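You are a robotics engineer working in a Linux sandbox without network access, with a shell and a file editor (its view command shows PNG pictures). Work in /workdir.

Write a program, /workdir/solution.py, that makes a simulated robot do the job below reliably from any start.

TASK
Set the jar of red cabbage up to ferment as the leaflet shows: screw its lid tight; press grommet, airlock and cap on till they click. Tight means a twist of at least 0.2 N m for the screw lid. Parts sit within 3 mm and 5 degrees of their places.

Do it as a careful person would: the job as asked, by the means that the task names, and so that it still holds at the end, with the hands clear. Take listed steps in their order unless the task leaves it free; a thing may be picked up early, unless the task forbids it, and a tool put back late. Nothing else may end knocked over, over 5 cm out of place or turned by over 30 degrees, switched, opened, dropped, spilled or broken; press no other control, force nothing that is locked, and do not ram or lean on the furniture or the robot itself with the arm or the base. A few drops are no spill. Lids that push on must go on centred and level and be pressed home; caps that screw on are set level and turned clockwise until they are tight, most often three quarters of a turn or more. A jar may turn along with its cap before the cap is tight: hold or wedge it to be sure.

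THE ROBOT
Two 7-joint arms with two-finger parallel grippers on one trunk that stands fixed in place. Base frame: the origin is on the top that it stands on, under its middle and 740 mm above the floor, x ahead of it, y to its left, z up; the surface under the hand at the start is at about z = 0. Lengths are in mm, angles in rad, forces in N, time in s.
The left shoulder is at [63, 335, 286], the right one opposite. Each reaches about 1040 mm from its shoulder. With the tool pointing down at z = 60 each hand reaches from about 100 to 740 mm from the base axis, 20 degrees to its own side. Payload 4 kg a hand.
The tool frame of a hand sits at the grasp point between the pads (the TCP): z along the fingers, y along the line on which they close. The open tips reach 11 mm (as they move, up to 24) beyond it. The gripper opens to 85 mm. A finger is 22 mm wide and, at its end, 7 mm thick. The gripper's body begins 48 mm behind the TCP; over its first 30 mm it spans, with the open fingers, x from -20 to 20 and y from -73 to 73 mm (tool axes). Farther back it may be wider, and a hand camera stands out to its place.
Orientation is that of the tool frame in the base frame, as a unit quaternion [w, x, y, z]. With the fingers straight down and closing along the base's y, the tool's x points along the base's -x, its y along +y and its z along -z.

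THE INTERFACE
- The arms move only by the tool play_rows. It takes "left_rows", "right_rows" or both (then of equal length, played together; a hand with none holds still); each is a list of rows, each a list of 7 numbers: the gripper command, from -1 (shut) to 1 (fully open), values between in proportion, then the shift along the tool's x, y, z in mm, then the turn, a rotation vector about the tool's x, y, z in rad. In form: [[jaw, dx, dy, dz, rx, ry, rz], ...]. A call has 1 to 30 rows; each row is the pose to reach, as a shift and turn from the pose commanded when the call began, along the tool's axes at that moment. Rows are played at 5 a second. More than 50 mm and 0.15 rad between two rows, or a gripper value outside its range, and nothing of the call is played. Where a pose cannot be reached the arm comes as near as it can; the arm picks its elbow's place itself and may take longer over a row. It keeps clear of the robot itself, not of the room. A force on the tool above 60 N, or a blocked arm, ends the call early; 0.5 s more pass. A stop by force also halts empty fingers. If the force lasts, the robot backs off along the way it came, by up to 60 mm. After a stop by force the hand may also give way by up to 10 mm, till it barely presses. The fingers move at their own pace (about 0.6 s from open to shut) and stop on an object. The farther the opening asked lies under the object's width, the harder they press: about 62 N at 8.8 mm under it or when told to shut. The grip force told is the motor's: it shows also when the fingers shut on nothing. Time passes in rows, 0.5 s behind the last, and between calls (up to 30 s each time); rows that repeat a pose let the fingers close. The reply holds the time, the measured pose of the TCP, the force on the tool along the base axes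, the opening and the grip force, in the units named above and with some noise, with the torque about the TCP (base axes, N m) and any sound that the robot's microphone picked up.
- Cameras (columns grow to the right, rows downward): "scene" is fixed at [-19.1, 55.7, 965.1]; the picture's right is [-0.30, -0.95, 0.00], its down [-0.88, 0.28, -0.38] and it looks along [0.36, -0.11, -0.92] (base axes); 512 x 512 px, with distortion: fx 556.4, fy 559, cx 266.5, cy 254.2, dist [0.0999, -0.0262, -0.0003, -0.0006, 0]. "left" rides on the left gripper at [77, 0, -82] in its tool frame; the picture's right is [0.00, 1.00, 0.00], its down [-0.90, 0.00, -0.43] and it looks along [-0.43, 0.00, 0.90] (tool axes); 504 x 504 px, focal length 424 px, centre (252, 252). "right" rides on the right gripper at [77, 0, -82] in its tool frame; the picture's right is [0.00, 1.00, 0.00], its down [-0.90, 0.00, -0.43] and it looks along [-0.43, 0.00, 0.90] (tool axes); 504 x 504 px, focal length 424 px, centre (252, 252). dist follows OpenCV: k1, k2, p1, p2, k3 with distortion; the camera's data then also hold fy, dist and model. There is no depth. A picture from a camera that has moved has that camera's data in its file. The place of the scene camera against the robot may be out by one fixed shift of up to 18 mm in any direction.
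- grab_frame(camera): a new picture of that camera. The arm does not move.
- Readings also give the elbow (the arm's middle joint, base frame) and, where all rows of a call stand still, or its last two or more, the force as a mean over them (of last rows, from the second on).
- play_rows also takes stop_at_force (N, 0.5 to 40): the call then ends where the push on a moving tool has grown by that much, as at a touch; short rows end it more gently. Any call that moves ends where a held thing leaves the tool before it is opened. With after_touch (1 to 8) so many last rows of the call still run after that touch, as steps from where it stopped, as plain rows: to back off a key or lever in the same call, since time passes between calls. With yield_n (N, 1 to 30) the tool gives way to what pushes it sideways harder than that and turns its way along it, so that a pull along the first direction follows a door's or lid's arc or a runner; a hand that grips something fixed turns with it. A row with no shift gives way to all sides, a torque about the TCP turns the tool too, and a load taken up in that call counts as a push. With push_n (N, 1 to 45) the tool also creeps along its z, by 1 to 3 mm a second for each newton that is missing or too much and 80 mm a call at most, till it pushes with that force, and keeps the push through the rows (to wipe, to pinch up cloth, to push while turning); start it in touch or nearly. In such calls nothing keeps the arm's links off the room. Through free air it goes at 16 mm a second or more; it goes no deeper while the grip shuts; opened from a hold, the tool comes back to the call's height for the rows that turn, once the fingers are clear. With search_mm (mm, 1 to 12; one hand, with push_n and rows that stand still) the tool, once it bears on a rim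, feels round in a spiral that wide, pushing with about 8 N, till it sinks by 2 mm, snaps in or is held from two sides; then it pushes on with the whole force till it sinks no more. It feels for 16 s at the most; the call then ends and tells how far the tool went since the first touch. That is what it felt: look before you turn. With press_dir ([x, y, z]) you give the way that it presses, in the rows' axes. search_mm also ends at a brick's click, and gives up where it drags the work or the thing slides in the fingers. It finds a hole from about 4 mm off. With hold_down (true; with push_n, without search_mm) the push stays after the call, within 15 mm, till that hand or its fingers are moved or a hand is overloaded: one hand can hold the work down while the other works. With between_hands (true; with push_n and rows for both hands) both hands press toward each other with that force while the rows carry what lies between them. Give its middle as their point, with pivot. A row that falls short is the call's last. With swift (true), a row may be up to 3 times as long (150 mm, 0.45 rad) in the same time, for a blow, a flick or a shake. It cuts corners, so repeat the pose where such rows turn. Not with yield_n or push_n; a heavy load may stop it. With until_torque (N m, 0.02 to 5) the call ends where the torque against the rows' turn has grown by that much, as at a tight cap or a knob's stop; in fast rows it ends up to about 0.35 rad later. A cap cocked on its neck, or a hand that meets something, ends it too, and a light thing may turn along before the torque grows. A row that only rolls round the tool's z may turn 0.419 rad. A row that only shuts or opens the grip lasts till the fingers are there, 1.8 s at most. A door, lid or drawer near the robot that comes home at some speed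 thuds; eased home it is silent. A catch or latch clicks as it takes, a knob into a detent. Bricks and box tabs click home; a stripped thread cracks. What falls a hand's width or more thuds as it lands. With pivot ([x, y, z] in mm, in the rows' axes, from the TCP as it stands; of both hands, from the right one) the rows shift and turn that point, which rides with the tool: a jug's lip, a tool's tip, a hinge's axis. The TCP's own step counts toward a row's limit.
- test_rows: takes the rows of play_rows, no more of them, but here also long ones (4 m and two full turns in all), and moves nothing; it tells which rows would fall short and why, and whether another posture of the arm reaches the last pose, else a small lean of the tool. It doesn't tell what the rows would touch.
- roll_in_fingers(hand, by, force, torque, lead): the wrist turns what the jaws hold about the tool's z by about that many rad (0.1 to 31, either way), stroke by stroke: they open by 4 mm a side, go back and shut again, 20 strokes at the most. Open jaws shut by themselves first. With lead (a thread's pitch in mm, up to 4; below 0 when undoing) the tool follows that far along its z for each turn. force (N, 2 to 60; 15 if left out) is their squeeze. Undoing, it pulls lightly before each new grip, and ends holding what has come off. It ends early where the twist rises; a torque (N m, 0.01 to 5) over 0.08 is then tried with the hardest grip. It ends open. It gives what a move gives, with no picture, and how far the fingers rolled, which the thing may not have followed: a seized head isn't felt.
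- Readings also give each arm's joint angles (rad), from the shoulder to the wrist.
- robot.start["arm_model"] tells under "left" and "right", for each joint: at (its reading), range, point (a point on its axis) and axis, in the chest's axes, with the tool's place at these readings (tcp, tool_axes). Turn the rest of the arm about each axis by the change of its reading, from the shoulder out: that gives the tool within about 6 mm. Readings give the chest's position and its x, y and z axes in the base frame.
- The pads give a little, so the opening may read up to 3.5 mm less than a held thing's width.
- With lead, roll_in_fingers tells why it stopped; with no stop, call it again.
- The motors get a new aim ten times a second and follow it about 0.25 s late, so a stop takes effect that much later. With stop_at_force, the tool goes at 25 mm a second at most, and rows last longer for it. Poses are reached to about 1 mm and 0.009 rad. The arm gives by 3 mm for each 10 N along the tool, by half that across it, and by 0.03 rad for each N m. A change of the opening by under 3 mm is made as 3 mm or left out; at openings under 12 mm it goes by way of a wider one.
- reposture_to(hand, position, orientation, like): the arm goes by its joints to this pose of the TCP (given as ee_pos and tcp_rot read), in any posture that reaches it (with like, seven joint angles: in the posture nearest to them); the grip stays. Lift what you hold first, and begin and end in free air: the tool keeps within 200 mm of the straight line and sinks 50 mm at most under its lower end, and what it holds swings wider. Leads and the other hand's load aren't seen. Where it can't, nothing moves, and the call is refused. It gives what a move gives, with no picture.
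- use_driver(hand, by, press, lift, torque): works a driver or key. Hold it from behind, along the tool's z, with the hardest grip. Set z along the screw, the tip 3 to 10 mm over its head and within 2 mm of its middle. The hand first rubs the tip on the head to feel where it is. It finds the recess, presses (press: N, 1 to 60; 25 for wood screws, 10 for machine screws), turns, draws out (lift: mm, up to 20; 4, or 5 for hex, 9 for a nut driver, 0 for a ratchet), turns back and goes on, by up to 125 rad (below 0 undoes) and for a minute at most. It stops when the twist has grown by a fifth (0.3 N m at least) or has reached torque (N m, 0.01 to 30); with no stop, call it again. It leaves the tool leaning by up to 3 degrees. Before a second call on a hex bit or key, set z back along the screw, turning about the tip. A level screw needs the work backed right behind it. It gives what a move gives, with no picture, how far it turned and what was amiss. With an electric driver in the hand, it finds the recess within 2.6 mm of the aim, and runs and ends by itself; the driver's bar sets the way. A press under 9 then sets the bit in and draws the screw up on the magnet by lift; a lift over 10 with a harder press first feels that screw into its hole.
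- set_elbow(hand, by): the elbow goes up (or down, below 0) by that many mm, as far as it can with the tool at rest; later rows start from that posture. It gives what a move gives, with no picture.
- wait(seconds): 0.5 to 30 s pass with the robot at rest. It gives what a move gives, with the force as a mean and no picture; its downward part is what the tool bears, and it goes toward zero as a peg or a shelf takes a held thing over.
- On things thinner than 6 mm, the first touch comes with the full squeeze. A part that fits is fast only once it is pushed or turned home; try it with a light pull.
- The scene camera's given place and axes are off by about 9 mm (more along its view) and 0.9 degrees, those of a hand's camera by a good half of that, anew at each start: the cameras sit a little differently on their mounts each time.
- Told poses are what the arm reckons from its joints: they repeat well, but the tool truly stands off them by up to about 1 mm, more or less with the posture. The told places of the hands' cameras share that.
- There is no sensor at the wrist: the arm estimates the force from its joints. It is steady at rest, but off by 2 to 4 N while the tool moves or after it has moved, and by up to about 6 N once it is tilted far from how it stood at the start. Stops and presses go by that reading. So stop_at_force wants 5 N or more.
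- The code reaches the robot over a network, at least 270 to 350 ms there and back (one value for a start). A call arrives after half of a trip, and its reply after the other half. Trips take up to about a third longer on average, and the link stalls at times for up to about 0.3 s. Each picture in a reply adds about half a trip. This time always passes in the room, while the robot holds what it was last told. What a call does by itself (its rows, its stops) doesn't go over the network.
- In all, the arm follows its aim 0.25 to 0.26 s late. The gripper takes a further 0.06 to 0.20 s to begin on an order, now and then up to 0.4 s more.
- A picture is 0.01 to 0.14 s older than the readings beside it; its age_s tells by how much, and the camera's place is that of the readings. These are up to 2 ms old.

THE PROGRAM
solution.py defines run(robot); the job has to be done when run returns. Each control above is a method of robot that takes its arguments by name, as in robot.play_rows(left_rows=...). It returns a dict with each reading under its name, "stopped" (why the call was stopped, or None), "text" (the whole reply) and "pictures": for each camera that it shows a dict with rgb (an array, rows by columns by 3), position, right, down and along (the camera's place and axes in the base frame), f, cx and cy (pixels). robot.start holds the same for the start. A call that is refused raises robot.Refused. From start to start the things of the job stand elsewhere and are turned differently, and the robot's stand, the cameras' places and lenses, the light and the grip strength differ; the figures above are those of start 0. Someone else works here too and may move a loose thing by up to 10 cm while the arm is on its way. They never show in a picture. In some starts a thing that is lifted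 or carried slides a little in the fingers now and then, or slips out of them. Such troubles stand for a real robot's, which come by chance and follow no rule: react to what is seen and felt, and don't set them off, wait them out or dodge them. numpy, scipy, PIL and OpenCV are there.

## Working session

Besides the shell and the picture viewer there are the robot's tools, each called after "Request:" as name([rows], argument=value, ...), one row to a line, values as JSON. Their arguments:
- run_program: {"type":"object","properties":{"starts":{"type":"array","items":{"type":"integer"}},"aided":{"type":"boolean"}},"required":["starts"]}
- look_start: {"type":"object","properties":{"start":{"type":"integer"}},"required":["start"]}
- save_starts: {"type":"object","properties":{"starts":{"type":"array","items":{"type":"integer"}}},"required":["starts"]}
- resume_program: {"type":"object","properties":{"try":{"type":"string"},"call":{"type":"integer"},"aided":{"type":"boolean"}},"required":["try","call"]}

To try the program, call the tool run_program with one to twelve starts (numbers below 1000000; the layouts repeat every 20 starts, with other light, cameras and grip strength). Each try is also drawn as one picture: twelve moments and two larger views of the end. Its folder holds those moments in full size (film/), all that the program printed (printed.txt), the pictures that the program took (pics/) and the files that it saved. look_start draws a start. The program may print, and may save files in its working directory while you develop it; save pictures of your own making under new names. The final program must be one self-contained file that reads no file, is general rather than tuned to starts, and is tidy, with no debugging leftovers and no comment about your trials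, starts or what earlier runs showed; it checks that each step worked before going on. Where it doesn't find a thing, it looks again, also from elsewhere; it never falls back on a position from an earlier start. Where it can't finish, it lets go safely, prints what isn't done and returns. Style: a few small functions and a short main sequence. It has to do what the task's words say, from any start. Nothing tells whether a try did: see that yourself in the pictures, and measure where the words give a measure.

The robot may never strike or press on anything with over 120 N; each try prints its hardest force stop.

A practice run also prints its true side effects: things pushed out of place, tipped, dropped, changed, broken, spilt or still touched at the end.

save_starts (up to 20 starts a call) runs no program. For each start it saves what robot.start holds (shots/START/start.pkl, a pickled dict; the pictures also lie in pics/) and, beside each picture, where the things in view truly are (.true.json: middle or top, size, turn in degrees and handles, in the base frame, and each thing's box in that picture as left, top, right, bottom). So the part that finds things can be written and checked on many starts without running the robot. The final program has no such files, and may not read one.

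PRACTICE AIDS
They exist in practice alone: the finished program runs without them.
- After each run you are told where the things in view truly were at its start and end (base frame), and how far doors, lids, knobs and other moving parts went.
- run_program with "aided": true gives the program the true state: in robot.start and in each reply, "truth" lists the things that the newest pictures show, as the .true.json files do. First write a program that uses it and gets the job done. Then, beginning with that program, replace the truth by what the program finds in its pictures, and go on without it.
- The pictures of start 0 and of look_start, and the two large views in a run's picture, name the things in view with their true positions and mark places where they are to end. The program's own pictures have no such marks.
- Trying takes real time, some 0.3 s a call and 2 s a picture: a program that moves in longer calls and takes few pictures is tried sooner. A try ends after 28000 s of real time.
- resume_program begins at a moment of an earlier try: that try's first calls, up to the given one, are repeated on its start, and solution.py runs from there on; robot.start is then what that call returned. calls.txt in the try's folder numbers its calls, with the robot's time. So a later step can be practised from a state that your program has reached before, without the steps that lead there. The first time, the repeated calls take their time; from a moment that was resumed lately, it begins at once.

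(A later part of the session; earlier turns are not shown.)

```bash
cd /workdir && wc -l src/*.py dev/* && cat src/a_geom.py src/c_things.py
```

```text
   90 src/a_geom.py
  240 src/b_vision.py
   94 src/c_things.py
  114 src/d_arm.py
  146 src/e_scene.py
   95 src/f_plan.py
  249 src/g_steps.py
   26 dev/data.py
   46 dev/dims.py
   14 dev/e1.py
   34 dev/e2.py
   18 dev/e20.py
   12 dev/e21.py
   13 dev/e22.py
   23 dev/e3.py
   20 dev/e4.py
   16 dev/e5.py
   19 dev/e6.py
   15 dev/e7.py
   10 dev/e8.py
   20 dev/e9.py
    6 dev/elib.py
    2 dev/exp.sh
    3 dev/l2.sh
    4 dev/lg.sh
  122 dev/lib0.py
   97 dev/log.py
   12 dev/mont.py
    3 dev/res.sh
   17 dev/s1.py
    9 dev/sheet.py
   18 dev/show.py
   32 dev/vt.py
 1639 total
"""Set a jar of red cabbage up to ferment: grid, weight, ring, lid, grommet, airlock, float, cap.

Lengths are in mm, angles in rad and forces in N. A pose is a 4 x 4 matrix, in the base frame
unless said otherwise. A part's own z is its axis, pointing up as it sits on the jar.
"""
import copy
from dataclasses import dataclass

import cv2
import numpy as np
from scipy.spatial.transform import Rotation

UP = np.array([0.0, 0.0, 1.0])
YAWS = np.arange(24) * np.pi / 12
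inverse = np.linalg.inv
length = np.linalg.norm


class Trouble(Exception):
    """A step did not work out."""


# ---------------------------------------------------------------- geometry

def pose(x=0.0, y=0.0, z=0.0, rx=0.0, ry=0.0, rz=0.0):
    """A shift and a rotation vector as a pose."""
    matrix = np.eye(4)
    matrix[:3, :3] = Rotation.from_rotvec([rx, ry, rz]).as_matrix()
    matrix[:3, 3] = x, y, z
    return matrix


def step_of(matrix):
    """A pose as a shift and a rotation vector."""
    return np.r_[matrix[:3, 3], Rotation.from_matrix(matrix[:3, :3]).as_rotvec()]


def apply(matrix, points):
    return points @ matrix[:3, :3].T + matrix[:3, 3]


def raised(matrix, by):
    return pose(z=by) @ matrix


def tilt(matrix):
    """Angle between a pose's z and the vertical, up or down."""
    return np.arccos(min(1.0, abs(matrix[2, 2])))


def azimuth(vector):
    return np.arctan2(vector[1], vector[0])


def pointing(place, yaw, lean=0.0):
    """Tool pose: fingers down, camera towards yaw; lean tips the wrist away from the camera's side."""
    return pose(*place, rz=yaw) @ pose(ry=-lean) @ pose(rx=np.pi)


def fingertip(opening):
    """How far the fingertips reach beyond the TCP."""
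    return 0.92 * np.sqrt(57.15 ** 2 - (opening / 2 - 4.9) ** 2) - 28.6


class Solid:
    """A box about a pose's origin, or with two half sizes a cylinder about its z."""

    def __init__(self, where, *half):
        self.into, self.half = inverse(where), np.array(half, float)

    def distance(self, points):
        """Signed distance of points from the surface."""
        local = np.abs(apply(self.into, points))
        if len(self.half) == 2:
            local = np.stack([np.hypot(local[..., 0], local[..., 1]), local[..., 2]], -1)
        gap = local - self.half
        return length(np.maximum(gap, 0), axis=-1) + np.minimum(gap.max(-1), 0)

    def blocks(self, points, eye):
        """Whether it lies between each point and the eye."""
        start = apply(self.into, points)
        ray = apply(self.into, eye) - start + 1e-9
        middles, spans = -start / ray, (self.half[[0, -2, -1]] - 0.3) / np.abs(ray)
        if len(self.half) == 2:
            rate = np.sum(ray[..., :2] ** 2, -1, keepdims=True)
            middles[..., :2] = -np.sum((start * ray)[..., :2], -1, keepdims=True) / rate
            room = (self.half[0] - 0.3) ** 2 - np.sum((start + middles * ray)[..., :2] ** 2, -1, keepdims=True)
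            spans[..., :2] = np.sqrt(np.maximum(room, 0) / rate)
        return np.maximum((middles - spans).max(-1), 0) < np.minimum((middles + spans).min(-1), 1)


# ---------------------------------------------------------------- the things

def tinted(red, blue, within):
    """Likeness to a hue, given as the logs of red and of blue over green."""
    return lambda shades: np.maximum(0, 1 - np.hypot(shades[..., 0] - shades[..., 1] - red,
                                                     shades[..., 2] - shades[..., 1] - blue) / within)


def white(shades):
    """How much paler than its surroundings."""
    level = np.uint8(45 * shades.min(2))
    return np.clip((np.float32(level) - cv2.medianBlur(level, 121)) / 12, 0, 1)


def black(shades):
    return tinted(0.03, -0.03, 0.35)(shades) * np.clip((4.9 - shades.max(2)) / 0.8, 0, 1)


def not_green(shades):
    return 4 * np.clip(shades[..., 0] - shades[..., 1], -0.25, 0.08)


def turned(attitude, yaws=YAWS):
    return [pose(rz=yaw) @ attitude for yaw in yaws]


@dataclass(frozen=True, eq=False)
class Thing:
    name: str
    shape: object
    colour: object
    face: float                 # height, in its own frame, at which it is widest
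    attitudes: tuple            # lists of the ways it may lie
    seat: float = 0.0           # its height over the table once home


@dataclass(frozen=True, eq=False, kw_only=True)
class Part(Thing):
    width: float                # where it is gripped
    squeeze: float              # how far under that width the fingers are asked
    pinches: tuple              # points (y, z) at which to grip it, the best first
    base: Thing                 # what it is centred on
    leans: tuple = (0.0, -0.25, 0.25)
    proud: float = 0.0          # how much higher it may rest before it is brought home
    drop: float = 0.0           # how far it may fall when let go
    press: float = None         # opening of the fingers that press it home


UPRIGHT = [pose()]
LEAFLET = Thing("leaflet", Edged(rectangle((0, 0), (134, 265), 210),
                                 (((76, 0, 128), (0, 0.468, 0), (10, 210, 148.5)),
                                  ((129, 0, 101), (0, 0.468, 0), (70, 210, 148.5)),
                                  ((100, 0, 10), (0, 0, 0), (100, 213, 12)))),
                not_green, 2, (turned(pose(), np.linspace(-0.3, 0.3, 13)),))
REST = Thing("drying rest", Edged(rectangle((-160, 8), (30, 8), 45) + rectangle((-20, 34), (20, 34), 45), (
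    ((-65, 0, 4), (0, 0, 0), (95, 45, 4)), ((0, 0, 17), (0, 0, 0), (20, 45, 17)),
    ((-111, 22, 8), (0, 0, 0), (46, 4, 8)), ((-111, -22, 8), (0, 0, 0), (46, 4, 8)))),
    tinted(0.33, -0.33, 0.45), 8, (turned(pose()),))
JAR = Thing("jar", Round(((57.7, 86, 86), (55.5, 83.5, 83.5), (39, 106, 106), (36.2, 103, 103),
                          (38.8, 132.5, 132.5), (33.8, 138.7, 138.7), (31.2, 139, 139)), clear=True,
                         bulk=((58, 0, 88), (50, 88, 98), (40, 98, 140))),
            tinted(0.4, 0.2, 0.5), 85, (UPRIGHT,))
JAR_RIM = 140.0
WIDE_LEANS = (0.0, -0.25, 0.25, -0.5, 0.5)
GRID = Part("press grid", Round(((28.9, 0, 3.6), (23.9, 3.6, 3.6), (5.9, 3.6, 28.5), (3.6, 31, 31)), hollow=23),
            white, 3.8, (UPRIGHT,), width=12, squeeze=4, pinches=((0, 19),), base=JAR, seat=105)
WEIGHT = Part("weight", Round(((27.9, 1.2, 11.1), (11.9, 11.1, 25), (6.4, 25, 25))),
              tinted(-0.35, 0.38, 0.4), 11, (UPRIGHT,), width=24, squeeze=5, pinches=((0, 20.5),), base=GRID, seat=109)
RING = Part("sealing ring", Hoop(((38.7, 0, 6.8),), clear=True, hollow=33.8),
            tinted(0.78, -0.25, 0.45), 6.4, ([pose(z=16)], UPRIGHT), width=5, squeeze=5,
            pinches=((36, 1), (36, 6.5), (36, 8)), base=JAR, seat=134, leans=(0.0,), proud=8, drop=14)
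LID = Part("screw lid", Round(((42.1, 0, 24.1), (20, 24.1, 44), (8.3, 44, 44))),
           tinted(-0.52, -0.35, 0.35), 24, (UPRIGHT,), width=40, squeeze=10, pinches=((0, 34),),
           base=RING, seat=120, proud=7)
GROMMET = Part("grommet", Round(((12.9, 8, 18), (5.1, 17, 17)), bulk=((12.9, 7, 16.9),)),
               black, 18, ([pose(z=27)],), width=26, squeeze=6, pinches=((0, 15.5),),
               base=LID, seat=157, proud=3, press=0)
CUP = Part("airlock cup", Round(((18, 23, 71), (14.8, 71, 71), (16, 21, 21), (4.7, 1.5, 21))),
           white, 45, tuple(turned(pose(-45, 0, 18, ry=np.pi / 2), yaws) for yaws in np.split(YAWS, 2)),
           width=36, squeeze=4, pinches=((0, 42), (0, 52), (0, 24)),
           base=LID, seat=154, leans=(1.0, 1.25, 0.8, 1.57, -0.8, -1.0, -1.25, -1.57), proud=8, press=22)
FLOAT = Part("float", Round(((10.9, 0, 34),)),
             tinted(0.53, -0.85, 0.4), 30, (UPRIGHT,), width=22, squeeze=4, pinches=((0, 31),),
             base=CUP, seat=185, leans=WIDE_LEANS, drop=20)
CAP = Part("airlock cap", Round(((21.5, 0, 15),)),
           tinted(0.17, -1.1, 0.55), 15, (UPRIGHT,), width=43, squeeze=4, pinches=((0, 10),),
           base=CUP, seat=213, leans=WIDE_LEANS, proud=5, press=12)
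PARTS = (GRID, WEIGHT, RING, LID, GROMMET, CUP, FLOAT, CAP)

ROBOT_SOLIDS = [Solid(pose(z=42), 54, 43), Solid(pose(-5, 0, 56), 85, 28, 56),
                Solid(pose(-75, 0, 405, ry=-0.25), 20, 310),
                Solid(pose(60, 330, 170), 52, 170), Solid(pose(60, -330, 170), 52, 170)]
```

```bash
cd /workdir && cat src/b_vision.py src/d_arm.py
```

```text
# ---------------------------------------------------------------- shapes

@dataclass(frozen=True)
class Round:
    """Cylinders (radius, from z, to z) on one axis; one of no height is just a rim."""
    cylinders: tuple
    clear: bool = False
    bulk: tuple = ()
    hollow: float = -1.0

    def solids(self, where):
        return [Solid(where @ pose(z=(low + high) / 2), radius, (high - low) / 2)
                for radius, low, high in self.bulk or self.cylinders if high > low]

    def outline(self, eye):
        """Points on the edges that face the eye, and the edges' directions."""
        points, tangents = [], []
        for radius, low, high in self.cylinders:
            angles = np.linspace(0, 2 * np.pi, int(16 + 1.5 * radius), endpoint=False)
            out = np.column_stack([np.cos(angles), np.sin(angles), 0 * angles])
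            for z, open_face in {low: eye[2] < low, high: eye[2] > high}.items():
                seen = out[(out @ eye > radius) | open_face | self.clear]
                points.append(radius * seen + z * UP)
                tangents.append(np.cross(UP, seen))
            if length(eye[:2]) > radius:
                heights = np.arange(low + 2, high - 1, 2.5)[:, None] * UP
                for angle in azimuth(eye) + np.array([-1, 1]) * np.arccos(radius / length(eye[:2])):
                    points.append(heights + radius * np.array([np.cos(angle), np.sin(angle), 0]))
                    tangents.append(0 * heights + UP)
        return np.vstack(points), np.vstack(tangents)


class Hoop(Round):
    """A thin ring, whose outline runs on both sides of its wall."""

    def outline(self, eye):
        (radius, low, high), = self.cylinders
        angles = np.linspace(0, 2 * np.pi, 90, endpoint=False)
        out = np.column_stack([np.cos(angles), np.sin(angles), 0 * angles])
        core, tangents = (radius + self.hollow) / 2 * out + (low + high) / 2 * UP, np.cross(UP, out)
        across = np.cross(tangents, eye - core)
        across /= length(across, axis=1, keepdims=True)
        halves = [np.sum(across * out, 1) * (radius - self.hollow) / 2, across[:, 2] * (high - low) / 2]
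        across *= length(halves, 1.5, axis=0)[:, None]
        return np.vstack([core + across, core - across]), np.vstack([tangents, tangents])


@dataclass(frozen=True)
class Edged:
    """Straight edges, each given by its two ends, and boxes (middle, turn, half sizes)."""
    edges: list
    boxes: tuple = ()
    clear: bool = False
    hollow: float = -1.0

    def solids(self, where):
        return [Solid(where @ pose(*middle, *turned), *half) for middle, turned, half in self.boxes]

    def outline(self, eye):
        starts, ends = np.array(self.edges, float).transpose(1, 0, 2)
        shares = np.linspace(0.1, 0.9, 16)[:, None, None]
        tangents = (ends - starts) / length(ends - starts, axis=1, keepdims=True)
        return (starts + shares * (ends - starts)).reshape(-1, 3), np.tile(tangents, (16, 1))


def rectangle(near, far, half_width):
    """The four edges of a rectangle from a near (x, z) to a far one."""
    corners = [(x, side * half_width, z) for (x, z), side in ((near, -1), (near, 1), (far, 1), (far, -1))]
    return list(zip(corners, corners[1:] + corners[:1]))


PADS = Edged([tuple((x, side * y, z) for x, y, z in edge) for side in (-1, 1) for edge in (
    ((-10.8, 42.6, 7.5), (-10.8, 42.6, -21.7)), ((-7.8, 42.6, 10.5), (7.8, 42.6, 10.5)),
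    ((10.8, 44.2, 8.5), (10.8, 44.2, -26.7)), ((10.8, 49.35, 8.5), (10.8, 49.35, -26.7)),
    ((10.8, 44.2, 7.55), (10.8, 49.35, 7.55)), ((10.8, 44.2, -26.7), (10.8, 49.35, -26.7)))])


def finger_solids(tool, opening):
    tip = fingertip(opening)
    return [Solid(tool @ pose(0, side * (opening / 2 + thick / 2), tip - behind), wide, thick / 2, long)
            for side in (-1, 1) for wide, thick, behind, long in ((11.5, 8, 18.5, 19), (8, 15, 30, 18), (12, 26, 55, 20))]


# ---------------------------------------------------------------- vision

def edge_field(image):
    """At each pixel, cos and sin of twice the edge's direction, scaled to about 1 on a clean edge."""
    dx, dy = (np.atleast_3d(cv2.Sobel(image, cv2.CV_32F, *order, scale=0.125)) for order in ((1, 0), (0, 1)))
    xx, yy, xy = (dx * dx).sum(2), (dy * dy).sum(2), (dx * dy).sum(2)
    around = cv2.GaussianBlur(xx + yy, (0, 0), 2.0)
    return np.dstack([xx - yy, 2 * xy]) / (2 * around + 1.5e-3)[..., None]


class View:
    """A picture of a hand's camera, with the place it was taken from."""

    def __init__(self, arm, picture):
        self.arm, self.fingers = arm, finger_solids(arm.pose, arm.width)
        self.told = np.eye(4)
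        self.told[:3] = np.column_stack([picture[key] for key in ("right", "down", "along", "position")])
        self.told_mount = inverse(arm.pose) @ self.told
        self.focal, self.centre = picture["f"], np.array([picture["cx"], picture["cy"]])
        self.shades = cv2.GaussianBlur(np.log(np.float32(picture["rgb"]) + 16), (0, 0), 0.7)
        self.edges = edge_field(self.shades)

    @property
    def tool(self):
        return self.told @ inverse(self.arm.told_mount)

    @property
    def camera(self):
        return self.tool @ self.arm.mount

    def project(self, points):
        local = apply(inverse(self.camera), points)
        return self.centre + self.focal * local[..., :2] / np.maximum(local[..., 2:], 1.0)

    def sees(self, points, solids):
        """Which points are in the picture and behind neither a finger nor a solid."""
        pixels, eye = self.project(points), self.camera[:3, 3]
        seen = np.all((pixels > 3) & (pixels < np.array(self.shades.shape[1::-1]) - 4), axis=-1)
        for solid in (self.fingers + solids) * bool(seen.any()):
            seen[seen] = ~solid.blocks(points[seen], eye)
        return seen

    def tints(self, colour, points, solids):
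        """A measure of colour at those of the points that are seen."""
        columns, rows = np.int32(self.project(points[self.sees(points, solids)]) + 0.5).T
        return colour(self.shades)[rows, columns]


def moved(frame, step):
    """The motion that a shift along a frame's axes and a turn round them make."""
    return frame @ pose(*step) @ inverse(frame)


def trace(shape, where, frame, view, hiders):
    """A shape's visible outline in a view: pixels, edge directions and how the pixels follow a frame's moves."""
    points, tangents = shape.outline(apply(inverse(where), view.camera[:3, 3]))
    seen = view.sees(apply(where, points), hiders + ([] if shape.clear else shape.solids(where)))
    points, tangents = apply(where, points[seen]), tangents[seen] @ where[:3, :3].T
    pixels = view.project(points)
    along = view.project(points + 0.1 * tangents) - pixels
    angle = 2 * np.arctan2(along[:, 0], -along[:, 1])
    slopes = [view.project(apply(moved(frame, nudge), points)) - pixels for nudge in 1e-4 * np.eye(6)]
    return pixels, np.column_stack([np.cos(angle), np.sin(angle)]), np.array(slopes) * 1e4


def align(sightings, spread, rounds):
    """The step, within about spread, that lays outlines best on edges, and the share of them borne out.

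    A sighting is a shape, its pose, the frame along and round whose axes it moves, a view and what may hide it.
    """
    dice, spread = np.random.default_rng(0), np.array(spread, float)
    mean, scatter = np.zeros(6), np.diag(spread)
    for count in range(rounds):
        if count % 3 == 0:
            origin, traces = mean, [(view, *trace(shape, moved(frame, mean) @ where, frame, view, hiders))
                                    for shape, where, frame, view, hiders in sightings]
        total = sum(len(pixels) for _, pixels, _, _ in traces)
        if total < 20:
            return np.zeros(6), 0.0
        offsets = dice.normal(size=(1500 if count < 2 else 300, 6)) @ scatter
        scores = np.zeros(len(offsets))
        for view, pixels, directions, slopes in traces:
            if len(pixels):
                moves = np.tensordot(offsets, slopes, 1)
                blur = float(np.clip(0.15 * moves.std(), 0.01, 3.0))
                spots = np.float32(pixels + moves + np.tensordot(mean - origin, slopes, 1))
                found = cv2.remap(cv2.GaussianBlur(view.edges, (0, 0), blur), spots, None, cv2.INTER_LINEAR)
                scores += np.einsum("kni,ni->k", found, directions) * np.hypot(1, blur) / (total + 12 * len(traces))
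        stray = np.sum(((mean + offsets) / (spread + 1e-9)) ** 2, axis=1)
        best = offsets[np.argsort(0.002 * stray - scores)[:20]]
        mean = mean + best.mean(0)
        scatter = np.linalg.qr(np.vstack([(best - best.mean(0)) / np.sqrt(20), 0.3 * scatter]))[1]
    return mean, float(scores.max())


def fit(shape, where, frame, spread, views, hiders, rounds=12):
    """Move a shape along and round a frame's axes till its outline lies on edges; gives its pose and score."""
    step, score = align([(shape, where, frame, view, hiders) for view in views], spread, rounds)
    return moved(frame, step) @ where, score


def calibrate(arm, views):
    """Find where the camera really sits on the hand, from the open fingers' pads in its pictures."""
    arm.mount = arm.told_mount = views[0].told_mount @ pose(
        *np.mean([step_of(inverse(views[0].told_mount) @ view.told_mount) for view in views], 0))
    still = copy.copy(views[0])
    still.edges, still.fingers = np.median([view.edges for view in views], 0), []
    pads, score = fit(PADS, still.tool, still.tool, (4, 4, 6, 0.005, 0.005, 0.005), [still], [], rounds=21)
    arm.mount = inverse(pads) @ still.camera
    return score


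MAP_STEP = 3.0


def lattice(x_from, x_to, y_to):
    x, y = np.meshgrid(np.arange(x_from, x_to, MAP_STEP), np.arange(-y_to, y_to, MAP_STEP))
    return np.dstack([x, y, 0 * x])


MAP = lattice(-60, 600, 504)


def level_map(views, colour, height, hiders):
    """A measure of colour drawn on a level plane and averaged over the views, and where it is known."""
    total, count = np.zeros((2, *MAP.shape[:2]), np.float32)
    for view in views:
        seen = view.sees(MAP[::2, ::2] + height * UP, hiders).repeat(2, 0).repeat(2, 1)
        pixels = np.float32(view.project(MAP + height * UP))
        total += seen * cv2.remap(colour(view.shades), pixels, None, cv2.INTER_LINEAR, None, cv2.BORDER_REPLICATE)
        count += seen
    return total / np.maximum(count, 1), np.float32(count > 0)


def likely_poses(thing, attitudes, views, hiders):
    """Poses at which the thing's plan stands out best in its colour, each with the contrast."""
    height = apply(attitudes[0], thing.face * UP)[2] - 0.5
    colour, known = level_map(views, thing.colour, height, hiders)
    patch, contrasts = lattice(-228, 229, 228) + height * UP, []
    for attitude in attitudes:
        away = thing.shape.solids(attitude)[0].distance(patch)
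        away = np.maximum(away, thing.shape.hollow - length(patch[..., :2], axis=-1))
        means = []
        for zone in (away < 0.5, (away > 3) & (away < 12)):
            shown, total = (cv2.filter2D(layer, -1, np.float32(zone / zone.sum()), borderType=cv2.BORDER_CONSTANT)
                            for layer in (known, colour))
            means.append(np.where(shown > 0.5, total / np.maximum(shown, 0.5), np.nan))
        contrasts.append(np.nan_to_num(means[0] - means[1], nan=-1.0))
    contrast, poses = np.max(contrasts, 0), []
    floor = contrast.max() / 2
    while len(poses) < 5 and contrast.max() > floor:
        cell = np.unravel_index(contrast.argmax(), contrast.shape)
        poses.append((pose(*MAP[cell]) @ attitudes[np.argmax([layer[cell] for layer in contrasts])], contrast[cell]))
        contrast[length(MAP - MAP[cell], axis=-1) < 35] = -1
    return poses


# ---------------------------------------------------------------- the arms

UPPER_ARM, FOREARM, WRIST_TO_TCP = 420.8, 314.4, 309.5
JOINT_LIMITS = np.array([3.05, 2.2, 3.05, 2.53, 3.05, 2.04, 3.05])
TRAVEL_HEIGHT = 340.0


class Arm:
    """One arm, its gripper and its camera."""

    def __init__(self, robot, side):
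        self.robot, self.side = robot, side
        self.sign = 1 if side == "left" else -1
        self.shoulder = np.array([60.0, 330.0 * self.sign, 285.8])
        self.opening = 85.0         # as last asked
        self.load = None            # pose of the held part in the tool's frame
        self.mount = None           # pose of the camera in the tool's frame
        self.clicks = 0
        self.read(robot.start, np.eye(4))

    def read(self, reply, aim):
        """Take in the readings; the aim is the pose that the next rows start from."""
        place, quat, self.force, self.torque, self.width, self.squeeze = (
            np.array(reply[f"{self.side}_{key}"], float) for key in
            ("ee_pos", "tcp_rot", "contact_force", "ft_torque", "gripper_width", "grasp_force"))
        self.pose = pose(*place, *Rotation.from_quat(np.roll(quat, -1)).as_rotvec())
        self.clicks += "snap" in str(reply.get("heard"))
        lag = step_of(inverse(aim) @ self.pose)
        self.aim = self.pose if reply.get("stopped") or length(lag[:3]) > 2.5 or length(lag[3:]) > 0.02 else aim

    def holds(self):
        return self.squeeze > 4 and self.width > 2

    def posture(self, tool):
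        """Joint angles, elbow up, for a pose of the tool, and the least margin to a limit."""
        reach = apply(tool, -WRIST_TO_TCP * UP) - self.shoulder
        bend = (reach @ reach - UPPER_ARM ** 2 - FOREARM ** 2) / (2 * UPPER_ARM * FOREARM)
        elbow = np.arccos(np.clip(bend, -1, 1))
        lift = np.arctan2(length(reach[:2]), reach[2]) - np.arctan2(
            FOREARM * np.sin(elbow), UPPER_ARM + FOREARM * np.cos(elbow))
        wrist = pose(ry=-lift - elbow) @ pose(rz=-azimuth(reach)) @ tool
        joints = np.array([-azimuth(reach), lift, 0, elbow, azimuth(wrist[:, 2]), np.arccos(wrist[2, 2]),
                           np.arctan2(-wrist[2, 1], wrist[2, 0])])
        joints[::2] *= self.sign
        return joints, min(*(JOINT_LIMITS - np.abs(joints)), elbow - 0.25, joints[5] - 0.25)

    def above(self, tool):
        """The pose at travelling height over a pose, drawn in where it would be out of reach."""
        high = raised(tool, max(0.0, TRAVEL_HEIGHT - tool[2, 3]))
        reach = apply(high, -WRIST_TO_TCP * UP) - self.shoulder
        high[:2, 3] -= reach[:2] * max(0.0, 1 - np.sqrt(700 ** 2 - reach[2] ** 2) / length(reach[:2]))
        return high

    def outward(self, place, by=0.0):
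        """Fingers down at a place, with the camera on the side away from the shoulder and then turned on."""
        return pointing(place, azimuth(place - self.shoulder) + by)

    def play(self, steps, **options):
        """Play rows of a shift and a turn in the tool's axes, at the opening last asked; tells of a stop."""
        rows = [[self.opening / 42.5 - 1, *map(float, step)] for step in steps]
        reply = self.robot.play_rows(**{f"{self.side}_rows": rows}, **options)
        self.read(reply, self.aim @ pose(*steps[-1]))
        return bool(reply["stopped"])

    def bear_down(self, force):
        self.play(np.zeros((8, 6)), push_n=force)
        self.aim = self.pose

    def grip(self, opening):
        self.opening = opening
        self.play(np.zeros((4, 6)))

    def glide(self, target):
        """Go straight to a pose through free air, easing in and out."""
        for _ in range(3):
            step = step_of(inverse(self.aim) @ target)
            count = 2 + int(max(length(step[:3]) / 28, length(step[3:]) / 0.08))
            self.play(np.outer(np.r_[1 - np.cos(np.linspace(0, np.pi, count + 1)[1:]), 2] / 2, step))
            if length(self.force) > 25:
                raise Trouble("the hand met something")
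            if length((self.aim - target)[:3, 3]) < 0.3:
                return
        raise Trouble("the arm fell short")

    def lower(self, height, slack):
        """Go slowly down to a height, or to a touch; tells whether it got within slack of it."""
        for _ in range(2):
            step = np.r_[(height - self.aim[2, 3]) * self.aim[2, :3], 0, 0, 0]
            self.play(np.linspace(0, step, 2 + min(29, int(length(step) / 3)))[1:], stop_at_force=6)
            if self.pose[2, 3] < height + slack:
                return True
        return False

    def rise(self, by):
        """Ease off what the hand bears on and go straight up."""
        self.play(np.outer(np.linspace(0.1, 1, 10) ** 2, np.r_[by * self.aim[2, :3], 0, 0, 0]))

    def swing(self, target):
        """Go up to travelling height and by the joints to a pose there."""
        if self.pose[2, 3] < TRAVEL_HEIGHT - 5:
            self.glide(self.above(self.aim))
        quat = np.roll(Rotation.from_matrix(target[:3, :3]).as_quat(), 1)
        self.read(self.robot.reposture_to(hand=self.side, position=target[:3, 3].tolist(), orientation=quat.tolist(),
                                          like=self.posture(target)[0].tolist()), target)

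    def park(self):
        place = np.array([280.0, 600.0 * self.sign, 380.0])
        if length(self.pose[:3, 3] - place) > 10:
            self.swing(self.outward(place))

    def look(self):
        return View(self, self.robot.grab_frame(camera=self.side)["pictures"][self.side])
```

```bash
cd /workdir && cat src/e_scene.py src/f_plan.py
```

```text
# ---------------------------------------------------------------- keeping track

SEEN = 0.22                     # least share of a thing's outline that counts as seeing it


def top_of(thing):
    return max(high for _, _, high in thing.shape.cylinders)


def radius_of(thing):
    return thing.shape.cylinders[0][0]


def middle(thing, where):
    """Level axes at a thing's middle."""
    return pose(*apply(where, thing.face * UP))


def sliding(thing, where, by):
    """The spread of a thing that can only slide and turn on its support."""
    turns = isinstance(thing.shape, Edged) or tilt(where) > 0.5
    return by, by, 0, 0, 0, turns * by / (100 if isinstance(thing.shape, Edged) else 40)


def match(thing, where, frame, spread, views, hiders, rounds=12):
    """Fit a thing's outline; for a part that counts only if its colour shows inside the rim."""
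    where, score = fit(thing.shape, where, frame, spread, views, hiders, rounds)
    if thing not in PARTS:
        return where, score
    radius, _, high = thing.shape.cylinders[0]
    points = apply(where, (radius - 2.4) * np.column_stack([np.cos(YAWS), np.sin(YAWS), 0 * YAWS]) + high * UP)
    tints = np.hstack([view.tints(thing.colour, points, hiders) for view in views])
    return where, score * (tints.sum() > 0.15 * len(tints))


def simplest(thing, where, frame, spreads, views, hiders, margin=0.08):
    """Fit a thing within a small spread, and within a wide one only if that is better by a margin."""
    small, wide = (match(thing, where, frame, spread, views, hiders, 15) for spread in spreads)
    return wide if wide[1] > small[1] + margin else small


class Scene:
    """Where everything was last seen."""

    def __init__(self, robot):
        self.arms = [Arm(robot, "left"), Arm(robot, "right")]
        self.poses = {}
        self.stack = [JAR]
        self.misses = []            # things that a close look did not bear out, and where

    def solids(self, *but):
        return ROBOT_SOLIDS + [solid for thing, where in self.poses.items() if thing not in but
                               for solid in thing.shape.solids(where)]

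    def hiders(self, thing):
        return self.solids(*(self.stack if thing in self.stack else [thing]))

    def seat(self, part):
        return pose(*self.poses[part.base][:2, 3], part.seat)

    def top(self):
        return max(thing.seat + top_of(thing) for thing in self.stack)

    def put(self, thing, where):
        """Note a thing's pose; what is on the jar moves as one."""
        self.poses[thing] = where
        for other in self.stack * (thing in self.stack):
            self.poses[other] = pose(*where[:2, 3], other.seat)

    def lose(self, thing):
        """Forget where a thing is, so that it is searched for."""
        for lost in self.stack if thing in self.stack else [thing]:
            self.poses.pop(lost, None)

    def refit(self, thing, view, by):
        """Find a thing within some mm of its last place."""
        where = self.poses[thing]
        where, score = match(thing, where, middle(thing, where), sliding(thing, where, by), [view], self.hiders(thing))
        if score < SEEN:
            self.lose(thing)
            self.misses.append((thing, where))
            raise Trouble(f"the {thing.name} is not where it was")
        self.put(thing, where)

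    def search(self, thing, views):
        """Look for a thing anywhere on the table; tells whether it was found."""
        hiders, found = self.hiders(thing), []
        for attitudes in [[pose(z=thing.seat)]] if thing in self.stack else thing.attitudes:
            for where, contrast in likely_poses(thing, attitudes, views, hiders):
                where, score = match(thing, where, middle(thing, where), sliding(thing, where, 5), views, hiders, 9)
                misses = sum(other is thing and length((place - where)[:3, 3]) < 20 for other, place in self.misses)
                found.append((score * contrast * 0.3 ** misses, where))
        if not found:
            return False
        _, where = max(found, key=lambda candidate: candidate[0])
        spread = (3, 3, 5, 0.12, 0.12, 0.05) if thing in PARTS and thing not in self.stack else np.zeros(6)
        where, score = simplest(thing, where, middle(thing, where), (sliding(thing, where, 2), spread), views,
                                hiders, 0.15)
        if score > SEEN:
            self.put(thing, where)
        return score > SEEN

    def make_room(self, arm):
        self.arms[self.arms[0] is arm].park()

    def true_up(self, arm, views):
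        """Turn a camera about the pads so that its views agree on where the things are."""
        step, _ = align([(thing.shape, where, view.tool, view, self.hiders(thing)) for view in views if view.arm is arm
                         for thing, where in self.poses.items()], (0, 0, 0, 0.012, 0.012, 0.005), 9)
        arm.mount = inverse(pose(*step)) @ arm.mount

    def search_all(self, views):
        self.search(LEAFLET, views)
        any(self.search(thing, views) for thing in (LID, RING, JAR) if thing in self.stack)
        for thing in (REST, *PARTS):
            if thing not in self.stack:
                self.search(thing, views)

    def survey(self, shift):
        """Look round with the free hands and find the jar and all that is not yet on it."""
        views, untried = [], [arm for arm in self.arms if arm.mount is None]
        for arm in self.arms:
            if arm.load is None:
                self.make_room(arm)
                arm.grip(85)
                for yaw in np.linspace(-2.6, 2.6, 6):
                    arm.swing(arm.outward(np.array([290 - shift, (130 - shift) * arm.sign, TRAVEL_HEIGHT]), yaw))
                    views.append(arm.look())
                if arm in untried:
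                    calibrate(arm, views[-6:])
        self.search_all(views)
        if untried:
            for arm in untried:
                self.true_up(arm, views)
            self.search_all(views)

    def find(self, *things):
        """Look round, from other places if need be, till the things are found."""
        for shift in (0, 70, -70, None):
            missing = [thing.name for thing in things if thing not in self.poses]
            if missing and shift is None:
                raise Trouble("not found: " + ", ".join(missing))
            if missing:
                self.survey(shift)


# ---------------------------------------------------------------- choosing how to hold the hand

LOOK_RISE = 90.0
WORST_STRAIN = 10.0


def hand_balls(opening):
    """The hand as balls (x, y, z, radius) in the tool's frame."""
    balls = [(83, 0, -95, 24), (0, 0, -63, 20)] + [(0, 0, z, 46) for z in range(-125, -330, -40)]
    for side in (-1, 1):
        balls += [(55, 28 * side, -150, 22), (0, 25 * side, -63, 20), (0, side * (43 + 0.12 * opening), -63, 20)]
        for behind, radius in ((3.5, 3.5), (12, 3.5), (22, 6.5), (38, 9), (59, 15)):
            balls += [(x * max(0, 11 - radius), side * (opening / 2 + radius), fingertip(opening) - behind, radius)
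                      for x in (-1, 0, 1)]
    return np.array(balls)


def surroundings(scene, arm, *but):
    """What a hand has to keep off: the things, the table, the other arm and the neighbours' places."""
    sides = [where[1, 3] for where in scene.poses.values()]
    return scene.solids(*but) + [
        Solid(pose(z=-50), 2000, 2000, 50), Solid(pose(60, -330 * arm.sign, 400), 60, 400),
        Solid(pose(350, min(sides) - 220, 0), 250, 100, 270), Solid(pose(350, max(sides) + 260, 0), 250, 100, 270),
        Solid(pose(700, 0, 0), 60, 2000, 270)]


def rooms(tool, stops, balls, solids):
    """How near the hand comes to each solid on a way through some places, its attitude kept."""
    way = np.vstack([np.linspace(start, end, 7) for start, end in zip(stops, stops[1:])])
    points = way[:, None] + balls[:, :3] @ tool[:3, :3].T
    return np.array([np.min(solid.distance(points) - balls[:, 3]) for solid in solids])


def strain(arm, tool, balls, solids):
    """How awkward it is to come down to a pose: joints near their limits, little room, a leaning hand."""
    stops = tool, raised(tool, LOOK_RISE), arm.above(tool)
    margin = min(arm.posture(stop)[1] for stop in stops)
    if margin < 0.04:
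        return np.inf
    room = rooms(tool, [stop[:3, 3] for stop in stops], balls, solids)
    return np.sum(np.exp(-room / 10) + 2 * np.maximum(0, 0.5 - room)) + 0.05 / margin + 0.5 * tilt(tool)


def approaches(arm, where, hold, opening, solids):
    """The tool's poses round a part's axis that are at hold in the part's frame, each with its strain."""
    balls, tools = hand_balls(opening), [where @ pose(rz=yaw) @ hold for yaw in YAWS]
    return [(cost, tool) for tool in tools if (cost := strain(arm, tool, balls, solids)) < WORST_STRAIN]


def turn_between(one, other):
    return np.arccos(np.clip((np.sum(one[:3, :3] * other[:3, :3]) - 1) / 2, -1, 1))


def nearest(tool, choices):
    """The easiest of some approaches for a tool that comes from a pose, and its cost."""
    return min(((cost + 0.4 * turn_between(tool, other), other) for cost, other in choices),
               key=lambda pair: pair[0], default=(np.inf, None))


def holds_on(part):
    """The tool's poses in the part's frame at which it can be gripped, each with a handicap."""
    for rank, (y, z) in enumerate(part.pinches):
        for order, lean in enumerate(part.leans):
            yield 1.5 * rank + 0.25 * order, (pointing((0, y, z + 6 * abs(np.sin(lean))), 0, lean)
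                                              @ pose(z=6 - fingertip(part.width)))


def plan_grip(scene, part):
    """The arm, the hold and the tool's pose that suit best both where the part lies and where it is to go."""
    options = []
    for arm in scene.arms:
        around, by_jar = surroundings(scene, arm, part), surroundings(scene, arm, part, *scene.stack)
        for handicap, hold in holds_on(part):
            takings = approaches(arm, scene.poses[part], hold, part.width + 14, around)
            settings = takings and approaches(arm, scene.seat(part), hold, part.width + 8, by_jar)
            options += [(handicap + cost + nearest(tool, settings)[0], arm, hold, tool) for cost, tool in takings]
    cost, *choice = min(options, key=lambda option: option[0], default=[np.inf])
    if cost == np.inf:
        raise Trouble(f"no room to take the {part.name}")
    return choice


def carry(scene, arm, part, target):
    """Bring a part to a pose of the tool: straight across where the way is free, else by way of travelling height."""
    corner = raised(arm.aim, max(0.0, target[2, 3] - arm.aim[2, 3]))
    balls = np.vstack([hand_balls(part.width), np.r_[apply(arm.load, part.face * UP), 45]])
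    way = [raised(target, 15) * share + corner * (1 - share) for share in np.linspace(0, 1, 6)]
    if (turn_between(corner, target) < 0.3 and min(arm.posture(stop)[1] for stop in way) > 0.03 and
            rooms(corner, [corner[:3, 3], target[:3, 3]], balls, surroundings(scene, arm, part)).min() > 10):
        arm.glide(corner)
    else:
        arm.swing(arm.above(target))
    arm.glide(target)
```

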